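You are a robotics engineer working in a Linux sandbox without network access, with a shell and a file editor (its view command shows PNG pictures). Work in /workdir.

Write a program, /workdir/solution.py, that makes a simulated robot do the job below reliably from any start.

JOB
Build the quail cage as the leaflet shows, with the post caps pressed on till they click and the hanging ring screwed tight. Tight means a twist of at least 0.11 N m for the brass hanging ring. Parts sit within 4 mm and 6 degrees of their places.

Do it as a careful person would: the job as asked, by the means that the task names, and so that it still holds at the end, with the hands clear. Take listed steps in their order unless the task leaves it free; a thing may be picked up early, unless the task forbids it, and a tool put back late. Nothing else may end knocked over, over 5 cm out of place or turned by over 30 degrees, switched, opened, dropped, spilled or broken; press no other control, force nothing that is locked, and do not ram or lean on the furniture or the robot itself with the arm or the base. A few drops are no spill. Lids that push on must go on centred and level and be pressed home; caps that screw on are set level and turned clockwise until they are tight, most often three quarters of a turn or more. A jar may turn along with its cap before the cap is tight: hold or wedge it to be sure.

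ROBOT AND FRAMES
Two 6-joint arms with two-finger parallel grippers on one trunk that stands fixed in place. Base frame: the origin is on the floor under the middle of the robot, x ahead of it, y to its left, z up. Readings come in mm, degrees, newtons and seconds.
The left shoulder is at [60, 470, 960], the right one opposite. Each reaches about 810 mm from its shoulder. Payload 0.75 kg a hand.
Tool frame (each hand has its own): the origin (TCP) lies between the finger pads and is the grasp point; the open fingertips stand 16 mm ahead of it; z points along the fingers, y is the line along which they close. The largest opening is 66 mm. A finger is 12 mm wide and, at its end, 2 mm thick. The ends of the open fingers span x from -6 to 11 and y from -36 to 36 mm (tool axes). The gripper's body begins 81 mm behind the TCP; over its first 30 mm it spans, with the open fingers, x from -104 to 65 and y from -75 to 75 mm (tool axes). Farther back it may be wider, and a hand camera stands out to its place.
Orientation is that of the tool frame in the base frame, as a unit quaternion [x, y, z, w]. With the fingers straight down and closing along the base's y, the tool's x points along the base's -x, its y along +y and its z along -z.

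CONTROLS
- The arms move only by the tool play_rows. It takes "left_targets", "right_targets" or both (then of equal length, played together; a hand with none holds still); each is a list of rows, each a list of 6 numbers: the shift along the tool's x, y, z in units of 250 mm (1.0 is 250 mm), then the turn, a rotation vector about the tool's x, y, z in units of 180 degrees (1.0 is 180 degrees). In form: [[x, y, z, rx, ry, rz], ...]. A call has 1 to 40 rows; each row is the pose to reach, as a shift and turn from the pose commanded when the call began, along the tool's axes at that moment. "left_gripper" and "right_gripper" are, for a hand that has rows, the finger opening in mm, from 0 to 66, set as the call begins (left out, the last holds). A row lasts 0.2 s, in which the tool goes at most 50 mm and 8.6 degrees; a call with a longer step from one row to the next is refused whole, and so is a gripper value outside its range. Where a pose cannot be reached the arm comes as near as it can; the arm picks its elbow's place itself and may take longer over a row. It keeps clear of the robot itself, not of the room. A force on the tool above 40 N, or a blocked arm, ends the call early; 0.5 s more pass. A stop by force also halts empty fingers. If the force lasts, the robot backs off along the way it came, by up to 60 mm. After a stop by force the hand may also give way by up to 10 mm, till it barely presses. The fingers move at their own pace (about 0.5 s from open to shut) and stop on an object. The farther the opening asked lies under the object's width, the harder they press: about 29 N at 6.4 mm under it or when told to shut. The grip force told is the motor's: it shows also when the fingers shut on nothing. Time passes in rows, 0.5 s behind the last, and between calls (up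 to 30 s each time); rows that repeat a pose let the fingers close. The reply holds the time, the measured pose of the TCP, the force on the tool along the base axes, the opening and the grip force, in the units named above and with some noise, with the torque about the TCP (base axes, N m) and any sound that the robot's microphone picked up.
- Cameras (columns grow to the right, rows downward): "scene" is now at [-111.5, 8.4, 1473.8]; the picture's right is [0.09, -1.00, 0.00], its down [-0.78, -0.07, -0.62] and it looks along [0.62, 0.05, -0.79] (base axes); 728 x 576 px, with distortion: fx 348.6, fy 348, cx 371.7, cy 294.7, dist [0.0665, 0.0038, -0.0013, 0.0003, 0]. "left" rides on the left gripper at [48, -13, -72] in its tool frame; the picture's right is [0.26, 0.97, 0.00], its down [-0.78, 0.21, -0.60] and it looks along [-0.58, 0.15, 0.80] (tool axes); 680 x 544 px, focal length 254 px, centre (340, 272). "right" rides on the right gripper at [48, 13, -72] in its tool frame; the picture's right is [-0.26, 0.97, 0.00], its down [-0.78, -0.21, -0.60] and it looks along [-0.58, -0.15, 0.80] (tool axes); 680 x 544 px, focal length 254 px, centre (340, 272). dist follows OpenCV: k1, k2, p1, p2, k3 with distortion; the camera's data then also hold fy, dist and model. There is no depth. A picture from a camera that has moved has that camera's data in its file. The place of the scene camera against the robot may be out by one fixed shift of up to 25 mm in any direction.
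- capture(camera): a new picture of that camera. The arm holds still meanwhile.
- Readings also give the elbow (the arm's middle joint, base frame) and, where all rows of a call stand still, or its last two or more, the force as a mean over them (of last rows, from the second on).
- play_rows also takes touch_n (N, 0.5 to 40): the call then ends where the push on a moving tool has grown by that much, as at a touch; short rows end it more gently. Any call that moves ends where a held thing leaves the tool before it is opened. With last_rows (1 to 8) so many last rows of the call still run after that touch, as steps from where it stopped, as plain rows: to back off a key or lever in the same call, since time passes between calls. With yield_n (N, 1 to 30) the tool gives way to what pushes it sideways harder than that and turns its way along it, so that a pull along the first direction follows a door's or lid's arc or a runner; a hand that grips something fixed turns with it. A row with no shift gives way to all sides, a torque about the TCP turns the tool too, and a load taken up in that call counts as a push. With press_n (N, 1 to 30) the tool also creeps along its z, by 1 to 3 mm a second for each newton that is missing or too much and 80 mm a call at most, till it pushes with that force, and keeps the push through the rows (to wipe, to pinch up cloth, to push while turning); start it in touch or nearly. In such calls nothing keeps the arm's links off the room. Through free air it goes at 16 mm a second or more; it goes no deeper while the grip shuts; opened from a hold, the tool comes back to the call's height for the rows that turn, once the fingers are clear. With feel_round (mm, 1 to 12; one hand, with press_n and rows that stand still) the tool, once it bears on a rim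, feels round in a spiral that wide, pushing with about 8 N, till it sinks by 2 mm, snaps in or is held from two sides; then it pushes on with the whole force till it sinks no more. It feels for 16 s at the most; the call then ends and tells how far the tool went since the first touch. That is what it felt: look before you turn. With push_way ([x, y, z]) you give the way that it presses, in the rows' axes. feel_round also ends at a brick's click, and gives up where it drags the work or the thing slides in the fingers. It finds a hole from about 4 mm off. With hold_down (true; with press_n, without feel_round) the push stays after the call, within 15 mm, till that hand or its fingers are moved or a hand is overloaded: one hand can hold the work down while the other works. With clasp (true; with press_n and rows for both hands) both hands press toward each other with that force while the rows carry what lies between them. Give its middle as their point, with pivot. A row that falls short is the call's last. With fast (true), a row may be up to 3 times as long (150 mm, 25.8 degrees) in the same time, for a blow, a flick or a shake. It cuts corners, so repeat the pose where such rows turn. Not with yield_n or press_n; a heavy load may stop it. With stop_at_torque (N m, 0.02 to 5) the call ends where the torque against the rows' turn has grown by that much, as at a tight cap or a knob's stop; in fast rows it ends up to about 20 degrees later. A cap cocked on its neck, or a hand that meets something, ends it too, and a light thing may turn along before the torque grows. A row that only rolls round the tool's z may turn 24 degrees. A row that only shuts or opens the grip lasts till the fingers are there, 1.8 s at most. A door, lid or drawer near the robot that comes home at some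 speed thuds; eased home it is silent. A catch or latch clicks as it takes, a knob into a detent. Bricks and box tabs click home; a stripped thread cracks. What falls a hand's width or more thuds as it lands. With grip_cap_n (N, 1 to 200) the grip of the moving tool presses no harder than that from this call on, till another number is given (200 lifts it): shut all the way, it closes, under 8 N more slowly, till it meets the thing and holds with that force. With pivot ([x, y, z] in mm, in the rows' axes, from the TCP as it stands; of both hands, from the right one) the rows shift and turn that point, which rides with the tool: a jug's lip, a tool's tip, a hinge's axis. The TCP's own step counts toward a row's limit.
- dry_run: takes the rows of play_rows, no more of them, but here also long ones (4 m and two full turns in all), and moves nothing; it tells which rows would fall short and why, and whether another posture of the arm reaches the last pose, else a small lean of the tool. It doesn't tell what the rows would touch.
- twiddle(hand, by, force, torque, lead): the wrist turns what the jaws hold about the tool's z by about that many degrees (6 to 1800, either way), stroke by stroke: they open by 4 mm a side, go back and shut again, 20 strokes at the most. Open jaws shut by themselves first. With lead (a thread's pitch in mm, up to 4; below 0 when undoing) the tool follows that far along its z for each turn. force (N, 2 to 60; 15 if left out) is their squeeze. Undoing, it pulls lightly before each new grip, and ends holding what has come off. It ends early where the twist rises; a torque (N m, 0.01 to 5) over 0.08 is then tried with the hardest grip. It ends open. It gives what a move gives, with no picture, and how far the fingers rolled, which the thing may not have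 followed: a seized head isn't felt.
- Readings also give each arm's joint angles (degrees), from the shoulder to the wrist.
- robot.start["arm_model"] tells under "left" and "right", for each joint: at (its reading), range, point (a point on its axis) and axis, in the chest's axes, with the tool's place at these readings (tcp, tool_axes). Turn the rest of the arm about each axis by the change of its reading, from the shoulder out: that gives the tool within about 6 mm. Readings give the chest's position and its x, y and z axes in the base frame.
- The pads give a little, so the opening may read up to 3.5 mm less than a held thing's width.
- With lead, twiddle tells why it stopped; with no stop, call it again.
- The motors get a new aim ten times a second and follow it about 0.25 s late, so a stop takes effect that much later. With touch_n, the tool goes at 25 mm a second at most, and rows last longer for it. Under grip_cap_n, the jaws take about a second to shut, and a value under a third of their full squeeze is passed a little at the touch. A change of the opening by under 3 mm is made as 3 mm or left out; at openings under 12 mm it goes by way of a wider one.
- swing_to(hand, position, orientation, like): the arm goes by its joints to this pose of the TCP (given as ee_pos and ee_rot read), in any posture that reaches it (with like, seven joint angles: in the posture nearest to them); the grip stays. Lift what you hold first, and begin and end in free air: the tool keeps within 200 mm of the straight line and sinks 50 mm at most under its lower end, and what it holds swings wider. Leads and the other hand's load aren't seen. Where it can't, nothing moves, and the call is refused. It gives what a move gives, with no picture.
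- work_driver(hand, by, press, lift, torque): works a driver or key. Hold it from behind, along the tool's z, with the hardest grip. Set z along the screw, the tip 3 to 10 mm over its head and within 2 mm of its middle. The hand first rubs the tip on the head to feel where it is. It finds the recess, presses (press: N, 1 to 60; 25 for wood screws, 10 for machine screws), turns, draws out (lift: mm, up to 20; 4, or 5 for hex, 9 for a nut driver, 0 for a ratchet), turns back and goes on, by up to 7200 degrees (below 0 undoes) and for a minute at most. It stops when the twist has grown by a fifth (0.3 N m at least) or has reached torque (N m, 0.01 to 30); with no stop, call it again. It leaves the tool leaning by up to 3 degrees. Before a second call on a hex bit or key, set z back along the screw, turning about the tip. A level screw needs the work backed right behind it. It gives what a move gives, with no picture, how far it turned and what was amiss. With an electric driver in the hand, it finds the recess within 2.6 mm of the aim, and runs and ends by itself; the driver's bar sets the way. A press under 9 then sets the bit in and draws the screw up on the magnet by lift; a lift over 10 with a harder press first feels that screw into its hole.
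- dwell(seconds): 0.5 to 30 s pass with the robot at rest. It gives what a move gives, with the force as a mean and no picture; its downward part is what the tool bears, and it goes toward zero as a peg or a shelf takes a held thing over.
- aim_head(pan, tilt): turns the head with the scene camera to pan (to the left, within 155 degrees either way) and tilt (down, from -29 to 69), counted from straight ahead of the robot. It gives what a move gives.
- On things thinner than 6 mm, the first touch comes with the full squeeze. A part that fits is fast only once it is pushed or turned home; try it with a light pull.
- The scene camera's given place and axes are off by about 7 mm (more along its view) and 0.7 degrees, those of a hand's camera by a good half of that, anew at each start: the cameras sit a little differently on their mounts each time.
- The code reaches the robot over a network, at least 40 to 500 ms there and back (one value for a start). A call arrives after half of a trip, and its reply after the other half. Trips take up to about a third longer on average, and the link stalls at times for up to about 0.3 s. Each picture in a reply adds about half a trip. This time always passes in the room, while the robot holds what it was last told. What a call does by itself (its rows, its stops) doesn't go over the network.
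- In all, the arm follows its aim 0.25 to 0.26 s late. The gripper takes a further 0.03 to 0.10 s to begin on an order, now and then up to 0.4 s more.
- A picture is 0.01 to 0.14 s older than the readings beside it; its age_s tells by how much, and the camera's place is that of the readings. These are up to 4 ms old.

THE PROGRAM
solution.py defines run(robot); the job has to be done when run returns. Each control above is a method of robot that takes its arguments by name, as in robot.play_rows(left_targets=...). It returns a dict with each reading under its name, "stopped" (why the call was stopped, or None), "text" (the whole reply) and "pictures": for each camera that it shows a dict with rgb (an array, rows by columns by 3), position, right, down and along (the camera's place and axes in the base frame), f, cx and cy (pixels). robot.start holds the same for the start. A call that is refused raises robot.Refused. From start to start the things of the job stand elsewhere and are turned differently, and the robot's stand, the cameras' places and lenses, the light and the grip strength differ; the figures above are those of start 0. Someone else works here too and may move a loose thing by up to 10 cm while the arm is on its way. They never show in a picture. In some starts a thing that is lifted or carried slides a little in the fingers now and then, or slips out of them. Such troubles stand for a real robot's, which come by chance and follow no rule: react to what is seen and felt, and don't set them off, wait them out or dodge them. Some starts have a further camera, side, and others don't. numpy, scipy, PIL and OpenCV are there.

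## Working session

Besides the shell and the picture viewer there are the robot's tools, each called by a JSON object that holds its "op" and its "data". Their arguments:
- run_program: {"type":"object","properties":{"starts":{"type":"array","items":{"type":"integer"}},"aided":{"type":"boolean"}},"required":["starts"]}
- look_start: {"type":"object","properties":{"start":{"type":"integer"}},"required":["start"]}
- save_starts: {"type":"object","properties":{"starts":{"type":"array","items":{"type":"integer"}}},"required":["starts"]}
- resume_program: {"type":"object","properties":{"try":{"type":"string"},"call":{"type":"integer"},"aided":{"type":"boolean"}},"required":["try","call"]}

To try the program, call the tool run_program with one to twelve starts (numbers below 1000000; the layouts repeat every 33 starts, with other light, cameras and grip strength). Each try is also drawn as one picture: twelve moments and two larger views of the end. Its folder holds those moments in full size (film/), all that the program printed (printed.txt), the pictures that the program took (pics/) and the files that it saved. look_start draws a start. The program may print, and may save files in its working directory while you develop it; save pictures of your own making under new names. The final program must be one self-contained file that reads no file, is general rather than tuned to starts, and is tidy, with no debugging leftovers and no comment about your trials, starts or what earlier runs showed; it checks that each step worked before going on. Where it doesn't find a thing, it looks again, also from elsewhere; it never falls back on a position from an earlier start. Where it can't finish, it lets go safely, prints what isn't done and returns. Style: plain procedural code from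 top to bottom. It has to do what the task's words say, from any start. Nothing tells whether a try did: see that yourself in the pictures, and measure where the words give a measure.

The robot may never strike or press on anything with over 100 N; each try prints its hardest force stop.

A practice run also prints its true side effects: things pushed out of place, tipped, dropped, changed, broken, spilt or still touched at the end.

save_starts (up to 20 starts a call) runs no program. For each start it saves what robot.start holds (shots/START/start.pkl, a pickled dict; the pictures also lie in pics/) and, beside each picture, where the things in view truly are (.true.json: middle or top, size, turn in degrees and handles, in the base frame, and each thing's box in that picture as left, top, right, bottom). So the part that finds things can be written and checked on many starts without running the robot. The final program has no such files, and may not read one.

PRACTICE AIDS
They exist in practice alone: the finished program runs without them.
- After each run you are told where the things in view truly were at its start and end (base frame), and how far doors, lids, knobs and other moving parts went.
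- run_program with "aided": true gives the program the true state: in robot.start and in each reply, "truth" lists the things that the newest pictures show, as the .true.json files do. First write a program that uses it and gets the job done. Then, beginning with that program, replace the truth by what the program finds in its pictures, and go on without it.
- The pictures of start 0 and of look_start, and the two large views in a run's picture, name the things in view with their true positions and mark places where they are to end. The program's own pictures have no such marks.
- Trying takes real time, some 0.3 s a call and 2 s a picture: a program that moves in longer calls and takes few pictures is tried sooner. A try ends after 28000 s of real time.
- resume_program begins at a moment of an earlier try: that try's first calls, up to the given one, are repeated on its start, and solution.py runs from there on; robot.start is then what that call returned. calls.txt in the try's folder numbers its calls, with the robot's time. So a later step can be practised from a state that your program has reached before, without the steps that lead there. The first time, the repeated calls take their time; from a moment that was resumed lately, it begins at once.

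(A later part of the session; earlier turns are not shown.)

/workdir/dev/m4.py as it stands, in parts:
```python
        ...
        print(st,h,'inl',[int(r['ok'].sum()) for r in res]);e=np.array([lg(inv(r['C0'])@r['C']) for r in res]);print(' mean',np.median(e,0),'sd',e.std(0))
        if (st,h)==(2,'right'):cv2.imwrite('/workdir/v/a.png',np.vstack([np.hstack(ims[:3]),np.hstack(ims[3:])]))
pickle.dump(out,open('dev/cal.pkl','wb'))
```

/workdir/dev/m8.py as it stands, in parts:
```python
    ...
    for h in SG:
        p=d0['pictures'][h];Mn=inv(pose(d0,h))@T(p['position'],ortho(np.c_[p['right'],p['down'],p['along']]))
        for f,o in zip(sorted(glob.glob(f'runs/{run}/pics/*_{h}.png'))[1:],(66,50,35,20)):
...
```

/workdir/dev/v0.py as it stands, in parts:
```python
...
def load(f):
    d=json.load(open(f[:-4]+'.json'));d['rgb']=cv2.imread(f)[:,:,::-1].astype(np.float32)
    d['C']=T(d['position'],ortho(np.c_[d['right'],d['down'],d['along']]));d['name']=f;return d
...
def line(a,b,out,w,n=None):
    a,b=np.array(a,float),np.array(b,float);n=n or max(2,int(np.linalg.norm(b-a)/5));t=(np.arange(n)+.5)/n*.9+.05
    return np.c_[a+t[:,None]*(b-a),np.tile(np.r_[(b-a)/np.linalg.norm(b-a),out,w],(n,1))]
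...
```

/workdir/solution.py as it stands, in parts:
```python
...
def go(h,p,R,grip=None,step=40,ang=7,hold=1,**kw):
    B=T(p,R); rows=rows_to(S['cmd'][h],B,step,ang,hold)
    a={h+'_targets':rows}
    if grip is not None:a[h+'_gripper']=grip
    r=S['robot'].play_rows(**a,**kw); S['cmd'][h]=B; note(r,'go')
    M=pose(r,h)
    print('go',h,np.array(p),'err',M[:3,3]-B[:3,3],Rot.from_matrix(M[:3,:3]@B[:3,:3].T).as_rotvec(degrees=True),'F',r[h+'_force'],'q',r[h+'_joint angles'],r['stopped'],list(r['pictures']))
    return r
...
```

```bash
cd /workdir
mkdir -p src; cat > src/a_arm.py <<'E'
"""Builds the quail cage of the leaflet with two soft arms.

One Kalman filter holds the errors of the arms and cameras and the pose of every part. It is fed with
the parts' edges as found in the pictures. Units: mm, degrees, newtons; a pose is a 4 x 4 matrix.
"""
from types import SimpleNamespace

import cv2
import numpy as np

cv2.setNumThreads(1)
inv = np.linalg.inv
norm = np.linalg.norm
W = SimpleNamespace()  # all that is known about the robot and the table; filled in by begin()

# ---------------------------------------------------------------- poses

UP = np.array([0.0, 0.0, 1.0])


def turn(vector):
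    """Rotation matrix of a rotation vector in degrees."""
    return cv2.Rodrigues(np.radians(np.array(vector, float)))[0]


def turn_of(R):
    """Rotation vector, in degrees, of a rotation matrix."""
    skew = np.array([R[2, 1] - R[1, 2], R[0, 2] - R[2, 0], R[1, 0] - R[0, 1]]) / 2
    size, cos = norm(skew), (np.trace(R) - 1) / 2
    if size < 1e-4 and cos < 0:
        return np.degrees(cv2.Rodrigues(np.array(R))[0].ravel())
    return skew * np.degrees(np.arctan2(size, cos)) / max(size, 1e-12)


def pose(place=(0, 0, 0), R=None):
    M = np.eye(4)
    M[:3, 3] = place
    if R is not None:
        M[:3, :3] = R
    return M


def flat(x, y, z, yaw=0.0):
    return pose([x, y, z], turn([0, 0, yaw]))


def yaw_of(M, axis=0):
    return np.degrees(np.arctan2(M[1, axis], M[0, axis]))


def wrap(angle, period=360.0):
    return (angle + period / 2) % period - period / 2


def carry(M, points):
    return np.asarray(points, float) @ M[:3, :3].T + M[:3, 3]


def lifted(M, height):
    return pose([0, 0, height]) @ M


def between(A, B, share):
    return pose(A[:3, 3] + share * (B - A)[:3, 3], turn(share * turn_of(B[:3, :3] @ A[:3, :3].T)) @ A[:3, :3])


def unit(v):
    return v / np.maximum(norm(v, axis=-1, keepdims=True), 1e-9)


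def cross(a, b):
    return a[..., [1, 2, 0]] * b[..., [2, 0, 1]] - a[..., [2, 0, 1]] * b[..., [1, 2, 0]]


def pointing(yaw, tilt, roll=0.0):
    """Tool axes: fingers down, swung up by tilt towards the direction yaw, then rolled."""
    return turn([0, 0, yaw]) @ turn([0, 180 - tilt, 0]) @ turn([0, 0, roll])


# ---------------------------------------------------------------- the arms

HANDS = ("left", "right")
OTHER = {"left": "right", "right": "left"}
SENSE = {"left": -1, "right": 1}  # the arms are mirror images
SHOULDER = {"left": np.array([60.0, 470.0, 960.0]), "right": np.array([60.0, -470.0, 960.0])}
UPPER_ARM, FOREARM, WRIST = np.array([60.0, 0.0, 300.0]), 300.0, 199.8
JOINT_LOW = np.array([-120, -70, 24, -165, 12, -171.0])  # clear of the stops and the singular postures
JOINT_HIGH = np.array([120, 66, 165, 165, 120, 171.0])


def links(hand, q):
    """Tool pose, and a point on each joint's axis with the axis itself."""
    s = SENSE[hand]
    R = turn([0, 0, s * q[0]])
    side = R[:, 1]
    elbow = SHOULDER[hand] + R @ turn([0, q[1], 0]) @ UPPER_ARM
    R = R @ turn([0, q[1] + q[2] - 90, 0])
    wrist, along = elbow + FOREARM * R[:, 0], R[:, 0]
    R = R @ turn([s * q[3], 0, 0])
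    hinge = R[:, 1]
    R = R @ turn([0, q[4] + 90, 0]) @ turn([0, 0, s * q[5]])
    points = np.array([SHOULDER[hand], SHOULDER[hand], elbow, wrist, wrist, wrist])
    return pose(wrist + WRIST * R[:, 2], R), points, np.array([s * UP, side, side, s * along, hinge, s * R[:, 2]])


def forward(hand, q):
    return links(hand, q)[0]


def backward(hand, M):
    """Joint angles for a tool pose, with the elbow up and the wrist bent forward; None beyond reach."""
    s, w = SENSE[hand], M[:3, 3] - WRIST * M[:3, 2] - SHOULDER[hand]
    d, upper = norm(w), norm(UPPER_ARM)
    if not 60 < d < upper + FOREARM - 0.1:
        return None
    azimuth, rise = np.degrees([np.arctan2(w[1], w[0]), np.arcsin(w[2] / d)])
    a = np.degrees(np.arccos((upper ** 2 + d * d - FOREARM ** 2) / (2 * upper * d)))
    b = np.degrees(np.arccos((FOREARM ** 2 + d * d - upper ** 2) / (2 * FOREARM * d)))
    lean = 90 - rise - a - np.degrees(np.arctan2(UPPER_ARM[0], UPPER_ARM[2]))
    R = (turn([0, 0, azimuth]) @ turn([0, b - rise, 0])).T @ M[:3, :3]
    roll, bend, spin = np.degrees([np.arctan2(R[1, 2], -R[2, 2]), np.arccos(np.clip(R[0, 2], -1, 1)),
                                   np.arctan2(R[0, 1], -R[0, 0])])
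    return np.array([s * azimuth, lean, b - rise + 90 - lean, s * roll, bend, s * spin])


def weight_on(hand, q):
    """Torque of the arm's own weight about each joint, in N m."""
    tool, points, axes = links(hand, q)
    middles = np.array([0.3 * points[1] + 0.7 * points[2], 0.4 * points[2] + 0.6 * points[3],
                        carry(tool, [-8, 0, -105])])
    pulls = np.array([[1, 1, 1], [1, 1, 1], [0, 1, 1], [0, 0, 1], [0, 0, 1], [0, 0, 1]]) * [7.8, 7.3, 7.1]
    return (cross(pulls @ middles - pulls.sum(1)[:, None] * points, -UP) * axes).sum(1) / 1000


def twists(points, axes):
    """Twists (speed at the origin, spin) of turns by one degree about the given axes, as columns."""
    return np.radians(np.hstack([cross(points, axes), axes])).T


def speeds(twist, point):
    """How a point moves under each column of twist."""
    return twist[:3] + cross(twist[3:].T, np.asarray(point, float)).T


E
cat > src/b_parts.py <<'E'
# ---------------------------------------------------------------- shapes of the parts

TABLE = 733.0
COLOURS = dict(table=(120, 130, 145), walnut=(108, 72, 54), beech=(172, 140, 98), brass=(175, 135, 45),
               red=(150, 48, 50), teal=(40, 105, 118), crimson=(135, 45, 70), yellow=(185, 160, 55),
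               blue=(55, 80, 170), white=(200, 205, 215), sand=(190, 175, 160), grit=(135, 138, 148),
               hole=(40, 28, 22), paper=(175, 180, 190))
CORNER, POST_TOP, PEG_TOP, TENON = 85.0, 140.0, 162.0, 15.0
ROOF_PLATE, KNOB_TOP, STUD_TOP = 8.0, 74.0, 84.0
WELL_DEPTH = 12.0
WELLS = {"dish": (0.0, 32.0, 28.7), "blue": (36.0, -42.0, 21.7), "yellow": (-36.0, -42.0, 21.7)}
CUP_RADIUS = {"dish": 28.0, "blue": 21.0, "yellow": 21.0}
PANEL_HEIGHT = {"wall": 139.0, "gate": 46.0, "door": 92.0}
CAP_OUTLINE = [(10, 0), (10, 16), (11, 20), (9, 24.5), (1, 31)]  # radius, height
BARREL, EYE_MIDDLE, EYE, WIRE = (11.0, 20.0), 37.0, 16.0, 3.0
QUARTERS = [np.array([x, y, 0.0]) for x, y in ((1, 1), (-1, 1), (-1, -1), (1, -1))]


def edge_rows(points, along, out, one, two, colour, beyond=None):
    """Edge samples: place, direction, way out, the two faces' normals, colour inside, colour outside or 0."""
    columns = (points, along, out, one, two, COLOURS[colour], COLOURS[beyond] if beyond else (0, 0, 0))
    return np.hstack([np.broadcast_to(np.asarray(c, float), np.shape(points)) for c in columns])


def spaced(length, step):
    count = max(2, int(length / step))
    return ((np.arange(count) + 0.5) / count - 0.5) * (length - min(2.0, 0.2 * length))


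def box_edges(middle, size, colour, step=6.0):
    rows, axes = [], np.eye(3)
    for k in range(3):
        for a, b, _ in QUARTERS:
            one, two = a * axes[k - 1], b * axes[k - 2]
            points = middle + (one + two) * size / 2 + spaced(size[k], step)[:, None] * axes[k]
            rows.append(edge_rows(points, axes[k], one + two, one, two, colour))
    return np.vstack(rows)


def spokes(count, phase=0.0):
    a = (np.arange(count) + phase) * 2 * np.pi / count
    return np.stack([np.cos(a), np.sin(a), 0 * a], 1)


def circle_edges(middle, radius, colour, beyond, count=24):
    out = spokes(count)
    return edge_rows(middle + radius * out, cross(UP, out), out, UP, -UP, colour, beyond)


def lathe_edges(outline, colour, step=2.5):
    """Edges of a turned body whose outline is given as (radius, height) from the bottom up."""
    outline = np.array([(0, outline[0][1]), *outline, (0, outline[-1][1])], float)
    slopes = unit(np.diff(outline, axis=0))
    rows, out = [], spokes(48)
    for k in range(1, len(outline) - 1):
        rim = spokes(int(np.clip(3 * outline[k, 0], 6, 48)))
        one, two = (dz * rim - dr * UP for dr, dz in slopes[k - 1:k + 1])
        rows.append(edge_rows(outline[k, 0] * rim + outline[k, 1] * UP, cross(UP, rim), one + two, one, two, colour))
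    for k in range(1, len(outline) - 2):
        dr, dz = slopes[k]
        one, two = (dz * spokes(48, phase) - dr * UP for phase in (-0.5, 0.5))
        for t in spaced(norm(outline[k + 1] - outline[k]), step):
            r, z = (outline[k] + outline[k + 1]) / 2 + t * slopes[k]
            rows.append(edge_rows(r * out + z * UP, dr * out + dz * UP, one + two, one, two, colour))
    return np.vstack(rows)


def eye_edges():
    rows, across = [], np.array([0.0, 1.0, 0.0])
    for out in spokes(28)[:, [0, 2, 1]]:
        if out[2] > -0.8:
            normal, one, two = (spokes(16, phase)[:, :2] @ [out, across] for phase in (0, -0.5, 0.5))
            rows.append(edge_rows(EYE_MIDDLE * UP + EYE * out + WIRE * normal, cross(out, across), normal, one, two,
                                  "brass"))
    return np.vstack(rows)


def shape(boxes, lathes=(), edges=(), plain=()):
    """A shape from boxes (middle, size, colour), turned bodies (outline, colour), further edges, and boxes
    whose edges are not to be looked for. Its solids are rows of middle, half size, roundness and colour."""
    boxes, plain = ([(np.array(m, float), np.array(s, float), c) for m, s, c in some] for some in (boxes, plain))
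    solids = [[*m, *s / 2, 0, *COLOURS[c]] for m, s, c in boxes + plain]
    for outline, colour in lathes:
        radius, low, high = max(r for r, _ in outline), outline[0][1], outline[-1][1]
        solids.append([0, 0, (low + high) / 2, radius, radius, (high - low) / 2, 1, *COLOURS[colour]])
    rows = [box_edges(*b) for b in boxes] + [lathe_edges(*body) for body in lathes] + list(edges)
    return SimpleNamespace(solids=np.array(solids), edges=np.vstack(rows) if rows else np.zeros((0, 21)))


def make_shapes():
    shapes = {}
    marks = [circle_edges([x, y, 0], r, "hole", "walnut") for x, y, r in WELLS.values()]
    for corner in QUARTERS:
        for out in spokes(4):
            points = CORNER * corner + 7 * out + spaced(12, 3.5)[:, None] * cross(UP, out)
            marks.append(edge_rows(points, cross(UP, out), out, UP, -UP, "hole", "walnut"))
    shapes["floor"] = shape([((0, 0, -15), (210, 210, 30), "walnut")], edges=marks)
    for name, colour, filling in (("dish", "white", "sand"), ("blue", "blue", "grit"), ("yellow", "yellow", None)):
        r = CUP_RADIUS[name]
        shapes[name] = shape([], [([(r, 0), (r, 32)], colour)])
    shapes["post"] = shape([((0, 0, POST_TOP / 2), (22, 22, POST_TOP), "walnut")],
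                           [([(5, POST_TOP), (5, PEG_TOP - 3), (3, PEG_TOP)], "beech")],
                           plain=[((0, 0, -TENON / 2), (13, 13, TENON), "beech")])
    for name, colour in (("wall", "beech"), ("gate", "red"), ("door", "teal")):
        shapes[name] = shape([((0, 0, PANEL_HEIGHT[name] / 2), (156, 6, PANEL_HEIGHT[name]), colour)])
    holes = [circle_edges(CORNER * corner + ROOF_PLATE * UP, 6, "hole", "walnut", 12) for corner in QUARTERS]
    shapes["roof"] = shape([((0, 0, ROOF_PLATE / 2), (200, 200, ROOF_PLATE), "walnut")],
                           [([(12, 56), (12, KNOB_TOP)], "walnut"), ([(3, KNOB_TOP), (3, STUD_TOP)], "brass")], holes,
                           [((0, 0, 20), (116, 116, 24), "crimson"), ((0, 0, 42), (76, 76, 22), "crimson")])
    shapes["cap"] = shape([], [(CAP_OUTLINE, "brass")])
    shapes["ring"] = shape([], [([(BARREL[0], 0), BARREL], "brass")], [eye_edges()])
    shapes["post rack"] = shape([((0, 0, 10), (270, 40, 20), "beech")])
    shapes["panel rack"] = shape([((0, y, 3), (300, 20, 6), "beech") for y in (-66, 66)])
    return shapes


E
cat > src/c_see.py <<'E'
# ---------------------------------------------------------------- the filter

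JOINT_OFFSET = np.array([0.8, 0.8, 0.8, 2.2, 2.2, 2.0])  # standard deviations before anything is seen
JOINT_FLEX = np.array([0.0, 0.1, 0.2, 0.5, 0.5, 0.0])  # degrees for each N m
JOINT_PLAY = np.array([0.06, 0.09, 0.1, 0.2, 0.2, 0.2])  # what changes from one posture to the next


def new_block(spread):
    """Appends unknowns with these standard deviations to the filter and returns their slice."""
    block = slice(len(W.x), len(W.x) + len(spread))
    W.x = np.r_[W.x, np.zeros(len(spread))]
    W.P = np.pad(W.P, (0, len(spread)))
    W.P[block, block] = np.diag(np.square(spread))
    return block


def put(name, parent, local, spread, kind=None):
    """Notes that a body lies at this pose on its parent: a body, a hand or None, the room."""
    if name not in W.bodies:
        W.bodies[name] = SimpleNamespace(block=new_block(spread), kind=kind)
    body = W.bodies[name]
    body.parent, body.local = parent, local
    W.x[body.block] = W.P[body.block, :] = W.P[:, body.block] = 0
    loosen(name, spread)


def loosen(name, spread):
    block = W.bodies[name].block
    W.P[block, block] += np.diag(np.square(spread))


def joint_error(hand, q):
    arm = W.arm[hand]
    return W.x[arm.offset] + W.x[arm.flex] * weight_on(hand, q) + W.x[arm.play]


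def locate(name):
    """True pose of a body, hand or camera, and its twist for a unit change of each unknown."""
    J = np.zeros((6, len(W.x)))
    if name is None:
        return np.eye(4), J
    if name in HANDS:
        arm = W.arm[name]
        tool, points, axes = links(name, arm.q + joint_error(name, arm.q))
        J[:, arm.offset] = J[:, arm.play] = twists(points, axes)
        J[:, arm.flex] = J[:, arm.offset] * weight_on(name, arm.q)
        return tool, J
    body = W.bodies[name]
    parent, J = locate(body.parent)
    change = W.x[body.block]
    M = parent @ pose(body.local[:3, 3] + change[:3], turn(change[3:]) @ body.local[:3, :3])
    J[:, body.block] = np.hstack([np.vstack([parent[:3, :3], np.zeros((3, 3))]), twists(M[:3, 3], parent[:3, :3].T)])
    return M, J


def where(name):
    return locate(name)[0]


def note_joints(hand, q):
    """Takes in new joint angles; the farther the arm went, the less is known of its play."""
    arm = W.arm[hand]
    kept = np.exp(-np.abs(q - arm.q).sum() / 60)
    W.x[arm.play] *= kept
    W.P[arm.play, :] *= kept
    W.P[:, arm.play] *= kept
    W.P[arm.play, arm.play] += np.diag(JOINT_PLAY ** 2 * (1 - kept ** 2))
    arm.q = q


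# ---------------------------------------------------------------- pictures and rays

FINGER_HULLS = ([(-1, 0, 16), (6.4, 0, 16), (8.7, 2, 16), (-3, 2, 16), (-27, 7, -56), (-16, 32, -56),
                 (21, 32, -50), (30, 6, -50)],
                [(x, y, z) for y in (4, 38) for x, z in ((26, -36), (35, -42), (35, -54), (27, -75), (-27, -75),
                                                         (-27, -50))])
FINGER_EDGES = (((6.4, 0.03, 16), (-1, 0.03, 16), (0, -1, 1)), ((-1, 0.03, 16), (-17.6, 4.66, -30), (-1, -1, 0)),
                ((8.66, 2.04, 16), (13.9, 13.53, -10), (1, 1, 0)))  # from, to, way out; y counts from the pad


def camera_pose(data):
    u, _, vt = np.linalg.svd(np.array([data["right"], data["down"], data["along"]]).T)
    return pose(data["position"], u @ vt)


def project(pic, C, points):
    local = (points - C[:3, 3]) @ C[:3, :3]
    return local[..., :2] / np.maximum(local[..., 2:], 1.0) * pic.f + pic.centre


def back_project(pic, C, pixels, height):
    rays = np.c_[(np.reshape(pixels, (-1, 2)) - pic.centre) / pic.f, np.ones(np.size(pixels) // 2)] @ C[:3, :3].T
    return C[:3, 3] + rays * (height - C[2, 3]) / np.minimum(rays[:, 2:], -1e-3)


def lens_of(camera, data):
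    """A picture without its pixels."""
    return SimpleNamespace(camera=camera, eye=camera + " eye", f=data["f"], size=np.array(data["rgb"].shape[1::-1]),
                           centre=np.array([data["cx"], data["cy"]]) - 0.5, hidden=None, slopes={})


def finger_mask(pic):
    mask = np.zeros(pic.size[::-1], np.uint8)
    if pic.camera in HANDS:
        mount, half = inv(where(pic.camera)) @ where(pic.eye), W.arm[pic.camera].opening / 2
        for hull in FINGER_HULLS:
            for side in (-1, 1):
                u = project(pic, mount, (np.array(hull) + [0, half, 0]) * [1, side, 1])
                cv2.fillConvexPoly(mask, cv2.convexHull(np.clip(u, -4000, 4000).astype(np.int32)), 1)
    return cv2.dilate(mask, np.ones((7, 7), np.uint8)) > 0


def develop(camera, data):
    """Makes a picture free of distortion and colour cast, with the table as the reference colour."""
    pic = lens_of(camera, data)
    rgb = np.ascontiguousarray(data["rgb"])
    if "dist" in data:
        K = np.array([[pic.f, 0, pic.centre[0]], [0, data.get("fy", pic.f), pic.centre[1]], [0, 0, 1]])
        ideal = K.copy()
        ideal[1, 1] = pic.f
        maps = cv2.initUndistortRectifyMap(K, np.array(data["dist"]), None, ideal, tuple(pic.size), cv2.CV_32FC1)
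        rgb = cv2.remap(rgb, *maps, cv2.INTER_CUBIC, borderMode=cv2.BORDER_REPLICATE)
    pic.hidden = finger_mask(pic)
    grid = np.stack(np.meshgrid(*(np.arange(4, n, 10) for n in pic.size)), -1).reshape(-1, 2)
    C = where(pic.eye)
    spots = back_project(pic, C, grid, TABLE)
    on_table = (spots[:, 0] > 270) & (spots[:, 0] < 700) & (np.abs(spots[:, 1] - 50) < 520)
    on_table &= ~pic.hidden[grid[:, 1], grid[:, 0]]
    grid, spots = grid[on_table], spots[on_table]
    grid = grid[np.isinf(first_hits(C[:3, 3], spots, solids(), arm_balls_seen(camera))[0])]
    if len(grid) > 60:
        W.gain[camera] = COLOURS["table"] / np.maximum(np.median(rgb[grid[:, 1], grid[:, 0]], axis=0), 10)
    pic.rgb = rgb.astype(np.float32) * W.gain[camera].astype(np.float32)
    return pic


def solids(names=None):
    """The bodies' solids in the room: middles, axes, half sizes, roundness, colours and owners."""
    names = [n for n in (W.bodies if names is None else names) if W.bodies[n].kind]
    rows, axes, owners = [np.zeros((0, 10))], [np.zeros((0, 3, 3))], []
    for name in names:
        M, own = where(name), W.shapes[W.bodies[name].kind].solids
        rows.append(np.c_[carry(M, own[:, :3]), own[:, 3:]])
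        axes.append(np.broadcast_to(M[:3, :3], (len(own), 3, 3)))
        owners += [name] * len(own)
    rows = np.vstack(rows)
    return SimpleNamespace(middle=rows[:, :3], axes=np.vstack(axes), half=rows[:, 3:6], round=rows[:, 6] > 0,
                           colour=rows[:, 7:], owner=np.array(owners, str))


def first_hits(eye, points, world, balls, skip=None):
    """Distance along each ray from the eye through a point to the first solid, and that solid's colour.
    The arms' balls are black. The round solids of the body skip are passed through."""
    rays = unit(points - eye)
    reach, colour = np.full(len(rays), np.inf), np.tile(np.array(COLOURS["table"], float), (len(rays), 1))
    towards = world.middle - eye
    miss = (towards ** 2).sum(1) - np.maximum(rays @ towards.T, 0) ** 2
    ray, k = np.nonzero((miss < (world.half ** 2).sum(1)) & ~(world.round & (world.owner == skip)))
    start = -np.einsum("ki,kij->kj", towards[k], world.axes[k])
    way = np.einsum("ki,kij->kj", rays[ray], world.axes[k]) + 1e-9
    ends = np.stack([(-world.half[k] - start) / way, (world.half[k] - start) / way])
    enter, leave = ends.min(0), ends.max(0)
    a, b = (way[:, :2] ** 2).sum(1), (way * start)[:, :2].sum(1)
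    root = np.sqrt(np.maximum(b * b - a * ((start[:, :2] ** 2).sum(1) - world.half[k, 0] ** 2), 0))
    enter = np.maximum(enter.max(1), np.where(world.round[k], (-b - root) / a, 0))
    leave = np.minimum(leave.min(1), np.where(world.round[k], (-b + root) / a, np.inf))
    order = np.nonzero(enter < leave)[0]
    order = order[np.argsort(-enter[order])]
    reach[ray[order]], colour[ray[order]] = enter[order], world.colour[k[order]]
    if len(balls):
        towards = balls[:, :3] - eye
        along = rays @ towards.T
        nearest = np.where((along > 0) & ((towards ** 2).sum(1) - along ** 2 < balls[:, 3] ** 2), along, np.inf).min(1)
        colour[nearest < reach] = 0
        reach = np.minimum(reach, nearest)
    return reach, colour


def inside(pic, u, border=4):
    ok = (u > border).all(-1) & (u < pic.size - 1 - border).all(-1)
    if pic.hidden is not None:
        k = np.clip(u, 0, pic.size - 1).astype(int)
        ok &= ~pic.hidden[k[..., 1], k[..., 0]]
    return ok


def edge_view(pic, C, points, along, out):
    """Pixels of edge samples, their outward normals in the picture, and how they move with the points."""
    u = project(pic, C, points)
    local = (points - C[:3, 3]) @ C[:3, :3]
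    depth = np.maximum(local[:, 2], 1.0)[:, None, None]
    slope = pic.f / depth * (C[:3, :2].T - local[:, :2, None] / depth * C[:3, 2])
    normal = unit(np.einsum("nij,nj->ni", slope, along))[:, ::-1] * [1, -1]
    normal *= np.where(np.einsum("ni,nij,nj->n", normal, slope, out) < 0, -1, 1)[:, None]
    motion = np.concatenate([slope, cross(points[:, None], slope)], axis=2)
    return SimpleNamespace(u=u, normal=normal, motion=motion, row=np.einsum("ni,nij->nj", normal, motion))


def visible_edges(pic, C, name, M, world, balls):
    """Those edges of a body at the pose M that should show in the picture, with their colour contrast."""
    edges, eye = W.shapes[W.bodies[name].kind].edges, C[:3, 3]
    sight = carry(inv(M), eye) - edges[:, :3]
    edges = edges[(sight * edges[:, 9:12]).sum(1) * (sight * edges[:, 12:15]).sum(1) < 0]
    points = carry(M, edges[:, :3])
    keep = inside(pic, project(pic, C, points)) & ((points - eye) @ C[:3, 2] > 25)
    edges, points = edges[keep], points[keep]
    along, out = edges[:, 3:6] @ M[:3, :3].T, edges[:, 6:9] @ M[:3, :3].T
    distance, sight = norm(points - eye, axis=1), unit(points - eye)
    aside = unit(cross(along, sight))
    aside *= np.sign((aside * out).sum(1))[:, None]
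    painted = edges[:, 18:].any(1)
    nudge = np.where(painted, 0, 1.5 * distance / pic.f)[:, None] * aside
    reach, beyond = first_hits(eye, points + nudge, world, balls, name)
    beyond[painted] = edges[painted, 18:]
    step, shade = beyond - edges[:, 15:18], unit(beyond + edges[:, 15:18])
    weights = step - 0.7 * (step * shade).sum(1)[:, None] * shade
    contrast = (unit(weights) * step).sum(1)
    keep = (reach > distance - 1.5) & beyond.any(1) & (contrast > 12) & (norm(cross(along, sight), axis=1) > 0.15)
    keep &= ~painted | (-sight @ M[:3, 2] > 0.25)
    view = edge_view(pic, C, points[keep], along[keep], out[keep])
    view.weights, view.contrast = unit(weights[keep]), contrast[keep]
    return view


def finger_edges(pic):
    tool, half, rows = where(pic.camera), W.arm[pic.camera].opening / 2, []
    for start, end, out in np.array(FINGER_EDGES):
        for side in (-1, 1):
            points = start + np.linspace(0.2, 0.8, 10)[:, None] * (end - start) + [0, half, 0]
            rows.append(np.hstack([points, np.tile(np.r_[unit(end - start), out], (10, 1))]) * np.tile([1, side, 1], 3))
    rows = np.vstack(rows)
    view = edge_view(pic, where(pic.eye), carry(tool, rows[:, :3]), rows[:, 3:6] @ tool[:3, :3].T,
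                     rows[:, 6:] @ tool[:3, :3].T)
    view.weights, view.contrast = np.full((len(rows), 3), 3 ** -0.5), np.full(len(rows), 150.0)
    return view


# ---------------------------------------------------------------- fitting edges

def edge_scores(pic, view, u, blur):
    """How well (0 to 1) the picture shows the view's edges if they lie at the pixels u[guess, sample]."""
    if blur not in pic.slopes:
        soft = cv2.GaussianBlur(pic.rgb, (0, 0), blur) * (2.5 * np.hypot(blur, 1))
        pic.slopes[blur] = np.concatenate(np.gradient(soft, axis=(1, 0)), axis=2).reshape(-1, 6)
    k = np.clip(np.rint(u), 0, pic.size - 1).astype(np.int32)
    wanted = (view.normal[:, :, None] * (view.weights / view.contrast[:, None])[:, None]).reshape(-1, 6)
    strength = np.einsum("gnk,nk->gn", pic.slopes[blur][k[..., 1] * pic.size[0] + k[..., 0]], wanted.astype(np.float32))
    return np.clip(strength * 1.6, -0.2, 1)


def thinned(view, count):
    keep = np.unique(np.linspace(0, len(view.u) - 1, count).astype(int))
    return SimpleNamespace(**{key: value[keep] for key, value in vars(view).items()})


def search(pic, view, J):
    """Draws changes of the unknowns from their spread and narrows them down to the one that fits best."""
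    view = thinned(view, 90)
    values, vectors = np.linalg.eigh(J @ W.P @ J.T)
    keep = values > 1e-12
    root = vectors[:, keep] * np.sqrt(values[keep])
    motion = view.motion @ root
    sway = np.sqrt((motion ** 2).sum((1, 2)).mean())
    if sway < 1.2:
        return np.zeros(len(W.x))
    guesses = W.dice.normal(size=(int(np.clip(12 * sway ** 2, 150, 2500)), keep.sum())) * 1.3
    guesses[0] = 0
    jitter = np.linalg.cholesky(inv(np.einsum("nik,nil->kl", motion, motion) / len(motion) + 4 * np.eye(keep.sum())))
    for blur in [b for b in (4, 4, 2, 2, 1, 1) if b <= max(sway / 2, 1)]:
        u = view.u + (guesses @ motion.reshape(-1, keep.sum()).T).reshape(len(guesses), -1, 2)
        merit = edge_scores(pic, view, u, blur).mean(1) - 0.006 * (guesses ** 2).sum(1)
        best = guesses[np.argsort(-merit)[:12]]
        steps = 0.7 * blur * W.dice.normal(size=(360, keep.sum())) @ jitter.T
        guesses = np.vstack([best, np.repeat(best, 30, 0) + steps])
    return W.P @ J.T @ (vectors[:, keep] / np.sqrt(values[keep])) @ best[0]


def edge_offsets(pic, view, window):
    """For each sample, how far out along its normal the edge lies (pixels), and how clearly it shows."""
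    s = np.arange(-5, 5.01, 0.5)
    tangent = view.normal[:, ::-1] * [1, -1]
    grid = (view.u[:, None, None] + s[:, None, None] * view.normal[:, None, None]
            + np.array([-1, 0, 1])[:, None] * tangent[:, None, None]).astype(np.float32).reshape(len(view.u), -1, 2)
    colours = cv2.remap(pic.rgb, grid, None, cv2.INTER_CUBIC, borderMode=cv2.BORDER_REPLICATE)
    level = np.einsum("nsk,nk->ns", colours.reshape(len(view.u), len(s), 3, 3).mean(2), view.weights)
    rise, s = level[:, 4:] - level[:, :-4], s[3:-3]
    before, here, after = rise[:, :-2], rise[:, 1:-1], rise[:, 2:]
    peak = np.where((here >= before) & (here > after), np.minimum(here / view.contrast[:, None], 0.8), 0)
    at = np.arange(len(peak)), (peak * np.exp(-0.5 * (s / window) ** 2)).argmax(1)
    offset = s[at[1]] + 0.25 * (before - after)[at] / np.minimum((before - 2 * here + after)[at], -1e-6)
    clear = np.where((peak[at] > 0.12) & (here[at] > 4), np.minimum(peak[at] / 0.35, 1), 0)
    return np.where(clear > 0, offset, 0), clear


def information(view, weight):
    """Weighted normal equations of a twist. Neighbouring samples err alike, so many count little more than
    some, and the whole outline may be too wide or too narrow."""
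    weight = weight / 0.35 ** 2 / (1 + weight.sum() / 40)
    rows = view.row - weight @ view.row / (weight.sum() + 0.25 ** -2)
    return (rows * weight[:, None]).T


def fit(pic, name, least=0.45, world=None):
    """Fits a body (or the fingers, for a hand's name) to a picture. Returns the share of its edges that were
    found, or None if too little of it is in view. Below the share least, nothing is changed."""
    prior, balls, share = W.x.copy(), arm_balls_seen(pic.camera), None
    others = None if name in HANDS else solids([n for n in W.bodies if name not in family_line(n)])
    for window in (0, 2.5, 1.5, 1.0):
        (C, JC), (M, JM) = locate(pic.eye), locate(name)
        J = JM - JC
        view = finger_edges(pic) if name in HANDS else visible_edges(
            pic, C, name, M, joined(others, solids([n for n in W.bodies if name in family_line(n)])), balls)
        if len(view.u) < 12:
            W.x = prior
            return share and 0.0
        if not window:
            W.x = prior + search(pic, view, J)
            share = 1.0
            continue
        offset, clear = edge_offsets(pic, view, window)
        PJ, done, twist = W.P @ J.T, J @ (W.x - prior), np.zeros(6)
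        for _ in range(4):
            miss = offset - view.row @ twist
            gather = information(view, clear / (1 + (miss / (0.6 * window)) ** 2) ** 2)
            H = gather @ view.row
            damp = inv(np.eye(6) + H @ J @ PJ)
            pull = damp @ (gather @ offset + H @ done)
            twist = J @ PJ @ pull - done
        W.x = prior + PJ @ pull
        share = np.mean((clear > 0) & (np.abs(offset - view.row @ twist) < 1.0))
    if share < least or pull @ J @ PJ @ pull > 40:
        W.x = prior
        return min(share, least - 0.01)
    W.P -= PJ @ damp @ H @ PJ.T
    W.P = (W.P + W.P.T) / 2
    return share


def family_line(name):
    """The body and all that it rides on."""
    return [name] + (family_line(W.bodies[name].parent) if name in W.bodies else [])


def joined(one, two):
    return SimpleNamespace(**{key: np.concatenate([value, getattr(two, key)]) for key, value in vars(one).items()})


# ---------------------------------------------------------------- the arms as balls

HAND_BALLS = np.array([(x, y, -98, 19) for x in (-14, 16) for y in (-58, -29, 0, 29, 58)]
                      + [(48, 0, -97, 18), (-48, 0, -104, 24), (-80, 0, -108, 27), (-55, 0, -140, 30),
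                         (0, 0, -130, 33), (0, 0, -165, 33), (0, 0, -200, 38)], float)
FINGER_BALLS = np.array([(0.5, 1.4, 14.4, 1.6), (5, 1.4, 14.4, 1.6), (-1, 3, 9, 3), (6.5, 3, 9, 3), (-2, 5, 2, 4.5),
                         (7.5, 5, 2, 4.5), (-3, 8, -7, 6), (8.5, 8, -7, 6), (-5, 12, -19, 9), (10.5, 12, -19, 9),
                         (-7, 17, -35, 13), (13, 17, -35, 13), (-10, 21, -55, 17), (17, 21, -52, 17),
                         (-8, 22, -74, 18), (12, 22, -74, 18)], float)


def hand_balls(hand, opening):
    """Balls (middle, radius) that cover the hand, in the tool's frame."""
    finger = FINGER_BALLS + [0, opening / 2, 0, 0]
    return np.vstack([finger, finger * [1, -1, 1, 1], HAND_BALLS, [*W.bodies[hand + " eye"].local[:3, 3], 15]])


def arm_balls(hand, q, on_tool):
    tool, points, _ = links(hand, q + joint_error(hand, q))
    share = np.linspace(0, 1, 8)[:, None]
    tube = np.vstack([points[1] + share[4:] * (points[2] - points[1]), points[2] + share[1:] * (points[3] - points[2])])
    return np.vstack([np.c_[carry(tool, on_tool[:, :3]), on_tool[:, 3]], np.c_[tube, np.full(len(tube), 42.0)]])


def arm_balls_seen(camera):
    return np.vstack([arm_balls(h, W.arm[h].q, hand_balls(h, W.arm[h].opening)) for h in HANDS if h != camera])


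def joints_read(hand, reply):
    """The joint angles of a reply, sharpened by the finer reading of the tool's place."""
    q = np.delete(np.array(reply[hand + "_joint angles"], float), 2)
    tool, points, axes = links(hand, q)
    J = speeds(twists(points, axes), tool[:3, 3])
    return q + J.T @ np.linalg.solve(J @ J.T + 4 * np.eye(3), reply[hand + "_ee_pos"] - tool[:3, 3])


def begin(robot):
    start = robot.start
    W.robot, W.x, W.P, W.bodies, W.arm = robot, np.zeros(0), np.zeros((0, 0)), {}, {}
    W.shapes, W.dice = make_shapes(), np.random.default_rng(0)
    W.gain = {camera: np.ones(3) for camera in HANDS + ("scene",)}
    for hand in HANDS:
        q = joints_read(hand, start)
        mount = inv(forward(hand, q)) @ camera_pose(start["pictures"][hand])
        W.arm[hand] = SimpleNamespace(q=q, opening=start[hand + "_opening"], mounts=[mount], held=None,
                                      offset=new_block(JOINT_OFFSET), flex=new_block(JOINT_FLEX),
                                      play=new_block(JOINT_PLAY), lens=lens_of(hand, start["pictures"][hand]))
        put(hand + " eye", hand, mount, [4.5, 4.5, 5.5, 0.35, 0.35, 0.35])


E
cat > dev/off.py <<'E'
# offline helpers on top of the real core
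import sys,glob,json,pickle,os,time
os.environ['OMP_NUM_THREADS']='1'
for f in sorted(glob.glob('/workdir/src/*.py')): exec(compile(open(f).read(),f,'exec'))
np.set_printoptions(precision=2,suppress=True,linewidth=200)
def loadpic(f):
    d=json.load(open(f[:-4]+'.json'));d['rgb']=cv2.imread(f)[:,:,::-1].copy();return d
def truth(st):
    T={}
    for f in sorted(glob.glob(f'/workdir/shots/{st}/pics/*.true.json')):
        for t in json.load(open(f))['things']:T[t['name'],tuple(t['centre'])]=t
    return list(T.values())
def overlay(pic,names=None,sc=1):
    im=cv2.resize(np.clip(pic.rgb,0,255).astype(np.uint8)[:,:,::-1],None,fx=sc,fy=sc,interpolation=cv2.INTER_CUBIC);C=where(pic.eye);w=solids();b=arm_balls_seen(pic.camera)
    for n in names or [n for n in W.bodies if W.bodies[n].kind]:
        v=visible_edges(pic,C,n,where(n),w,b)
        if not len(v.u):continue
        o,c=edge_offsets(pic,v,1.)
        for p,ok in zip(v.u,(c>0)&(abs(o)<1)):cv2.circle(im,tuple(int(a) for a in np.rint((p+.5)*sc-.5)),1 if sc>1 else 0,(0,255,0) if ok else (255,0,255),-1)
    cs=cv2.findContours(cv2.resize(pic.hidden.astype(np.uint8),None,fx=sc,fy=sc),cv2.RETR_LIST,cv2.CHAIN_APPROX_NONE)[0];cv2.drawContours(im,cs,-1,(0,255,255),1)
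    return im
def sheet(ims,cols,f='/workdir/v/a.png'):
    H=max(i.shape[0] for i in ims);Wd=max(i.shape[1] for i in ims);ims=[cv2.copyMakeBorder(i,0,H-i.shape[0],0,Wd-i.shape[1],0) for i in ims]
    while len(ims)%cols:ims.append(ims[0]*0)
    cv2.imwrite(f,np.vstack([np.hstack(ims[i:i+cols]) for i in range(0,len(ims),cols)]))
def rectify(pic,C,o,ax,ay,xr,yr,sc=6,grid=10):
    xs=np.arange(xr[0],xr[1],1/sc);ys=np.arange(yr[1],yr[0],-1/sc);X,Y=np.meshgrid(xs,ys)
    u=project(pic,C,np.array(o)+X[...,None]*np.array(ax)+Y[...,None]*np.array(ay)).astype(np.float32)
    im=np.clip(cv2.remap(pic.rgb,u,None,cv2.INTER_CUBIC)*1.25,0,255).astype(np.uint8)[:,:,::-1].copy();g=im.copy()
    for x in range(-(-xr[0]//grid)*grid,xr[1],grid):k=int(round((x-xr[0])*sc));cv2.line(g,(k,0),(k,9999),(0,255,0),1);cv2.putText(im,str(x),(k+1,10),0,.35,(0,255,255));cv2.putText(g,str(x),(k+1,10),0,.35,(0,255,255))
    for y in range(-(-yr[0]//grid)*grid,yr[1],grid):k=int(round((yr[1]-y)*sc));cv2.line(g,(0,k),(9999,k),(0,255,0),1);cv2.putText(im,str(y),(0,k-1),0,.35,(0,255,255));cv2.putText(g,str(y),(0,k-1),0,.35,(0,255,255))
    return cv2.addWeighted(im,.7,g,.3,0)
def from_truth(st):
    begin(SimpleNamespace(start=pickle.load(open(f'/workdir/shots/{st}/start.pkl','rb'))));T=truth(st);k=0;np_=0;nw=0
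    g=[t for t in T if 'gate' in t['name']][0]['centre']
    put('panel rack',None,flat(g[0]+120,g[1],TABLE),[.1,.1,0,0,0,.01],'panel rack');put('post rack',None,flat(g[0]+132.5,g[1]-440,TABLE),[.1,.1,0,0,0,.01],'post rack')
    for t in T:
        n=t['name'];x,y,z=t['centre']
        if 'floor' in n:put('floor',None,flat(x,y,TABLE+30,t['yaw']),[.3,.3,.1,0,0,.3],'floor')
        elif 'roof' in n:put('roof',None,flat(x,y,TABLE,t['yaw']),[.3,.3,.1,0,0,.3],'roof')
        elif 'corner' in n:put(f'post {np_}',None,flat(x,y,739+TENON),[.3,.3,.1,.2,.2,1],'post');np_+=1
        elif 'wall' in n:put(f'wall {nw}',None,flat(x,y,739,90),[.3,.3,.1,0,.3,.3],'wall');nw+=1
        elif 'gate' in n or 'door' in n:put(n.split()[-1],None,flat(x,y,739,90),[.3,.3,.1,0,.3,.3],n.split()[-1])
        elif 'cup' in n or 'dish' in n:m='dish' if 'dish' in n else n.split()[0];put(m,None,flat(x,y,TABLE),[.3,.3,0,0,0,0],m)
    return T
def feed(f,opening=66):
    h=f.split('_')[-1][:-4];d=loadpic(f);q=backward(h,camera_pose(d)@inv(W.arm[h].mounts[0]));note_joints(h,q);W.arm[h].opening=opening
    o=OTHER[h];W.arm[o].q=np.array([-30,-30,100,0,90,0.])
    return develop(h,d)
E
cat > dev/m9.py <<'E'
exec(open('/workdir/dev/off.py').read())
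from_truth(0)
for h in HANDS:
    q=np.array([20,10,90,30,60,-40.]);print(backward(h,forward(h,q)),forward(h,W.arm[h].q)[:3,3],W.robot.start[h+'_ee_pos'])
fs=sorted(glob.glob('runs/005_start0/pics/*t.png'))[2:];ims=[];keep={}
for rep in range(2):
  for f in fs:
    t=time.time();pic=feed(f);h=pic.camera;r={}
    if rep==0 and f in(fs[0],fs[10],fs[11]):r['f']=fit(pic,h);pic.hidden=finger_mask(pic)
    for n in ['floor','roof','gate','door','wall 0','post 0','post 1','post 2','post 3']:r[n]=fit(pic,n)
    if rep:
        keep[f[-13:-4].strip('/')]=(pic,where(pic.eye));pic.slopes={};ims.append(overlay(pic));print(f[-13:],'%.2fs'%(time.time()-t),{k:round(float(v),2) for k,v in r.items() if v is not None})
for h in HANDS:print(h,W.x[W.arm[h].offset],W.x[W.arm[h].flex],W.x[W.bodies[h+' eye'].block])
pickle.dump(keep,open('dev/views0.pkl','wb'));sheet([ims[i] for i in(1,4,7,11,15,18)],3)
E
timeout 500 python3 dev/m9.py
```

```text
[ 20.  10.  90.  30.  60. -40.] [ 377.36  306.15 1012.68] [377.3, 306.2, 1012.7]
[ 20.  10.  90.  30.  60. -40.] [ 370.7  -658.81 1026.39] [370.7, -658.8, 1026.4]
/002_left.png 0.11s {'floor': 0.71, 'roof': 0.62, 'gate': 0.17, 'door': 0.53, 'post 0': 0.91, 'post 1': 0.88, 'post 2': 0.81}
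/004_left.png 0.09s {'floor': 0.57, 'roof': 0.89, 'post 1': 0.81, 'post 2': 0.86}
/007_left.png 0.09s {'floor': 0.66, 'roof': 0.86, 'post 2': 0.62, 'post 3': 0.83}
/009_left.png 0.07s {'floor': 0.71}
/012_left.png 0.10s {'floor': 0.72, 'gate': 0.67, 'door': 0.75, 'wall 0': 0.96}
/014_left.png 0.10s {'floor': 0.6, 'gate': 0.5, 'door': 0.62, 'wall 0': 0.91}
/016_left.png 0.09s {'floor': 0.61, 'gate': 0.59, 'door': 0.39, 'wall 0': 0.79}
/019_left.png 0.09s {'floor': 0.69, 'gate': 0.67, 'door': 0.6, 'wall 0': 0.78}
/021_left.png 0.09s {'floor': 0.74, 'gate': 0.69, 'door': 0.32, 'post 3': 1.0}
/023_left.png 0.09s {'floor': 0.77, 'gate': 0.56, 'door': 0.52, 'wall 0': 0.33}
027_right.png 0.08s {'roof': 0.73, 'post 3': 0.95}
029_right.png 0.07s {'roof': 0.64}
032_right.png 0.07s {'roof': 0.58}
034_right.png 0.07s {'roof': 0.8}
037_right.png 0.08s {'floor': 0.26, 'roof': 0.53, 'post 0': 0.71, 'post 1': 0.86}
039_right.png 0.10s {'floor': 0.75, 'roof': 0.61, 'post 0': 0.98, 'post 1': 0.82, 'post 2': 0.69, 'post 3': 0.63}
041_right.png 0.10s {'floor': 0.75, 'roof': 0.86, 'post 0': 0.8, 'post 1': 0.76, 'post 2': 0.69, 'post 3': 0.74}
045_right.png 0.10s {'floor': 0.66, 'roof': 0.68, 'post 0': 0.22, 'post 1': 0.8, 'post 2': 0.7, 'post 3': 0.29}
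047_right.png 0.12s {'floor': 0.85, 'roof': 0.5, 'gate': 0.53, 'door': 0.62, 'wall 0': 0.84, 'post 0': 0.69, 'post 1': 0.83, 'post 2': 0.93, 'post 3': 0.86}
050_right.png 0.11s {'floor': 0.78, 'door': 0.93, 'wall 0': 0.89, 'post 0': 0.74, 'post 1': 0.57, 'post 2': 0.84}
052_right.png 0.09s {'roof': 0.59, 'post 1': 0.94, 'post 2': 1.0, 'post 3': 0.91}
left [ 0.11 -0.06 -0.   -0.04 -0.13  0.22] [ 0.   -0.    0.03  0.05  0.04  0.  ] [ 0.5   1.49  2.51 -0.05  0.5   0.02]
right [ 0.01 -0.08 -0.15  0.49 -0.48 -0.05] [ 0.    0.01  0.06  0.42 -0.19  0.  ] [-0.26  2.91 -3.99 -0.45  0.43  0.17]
```

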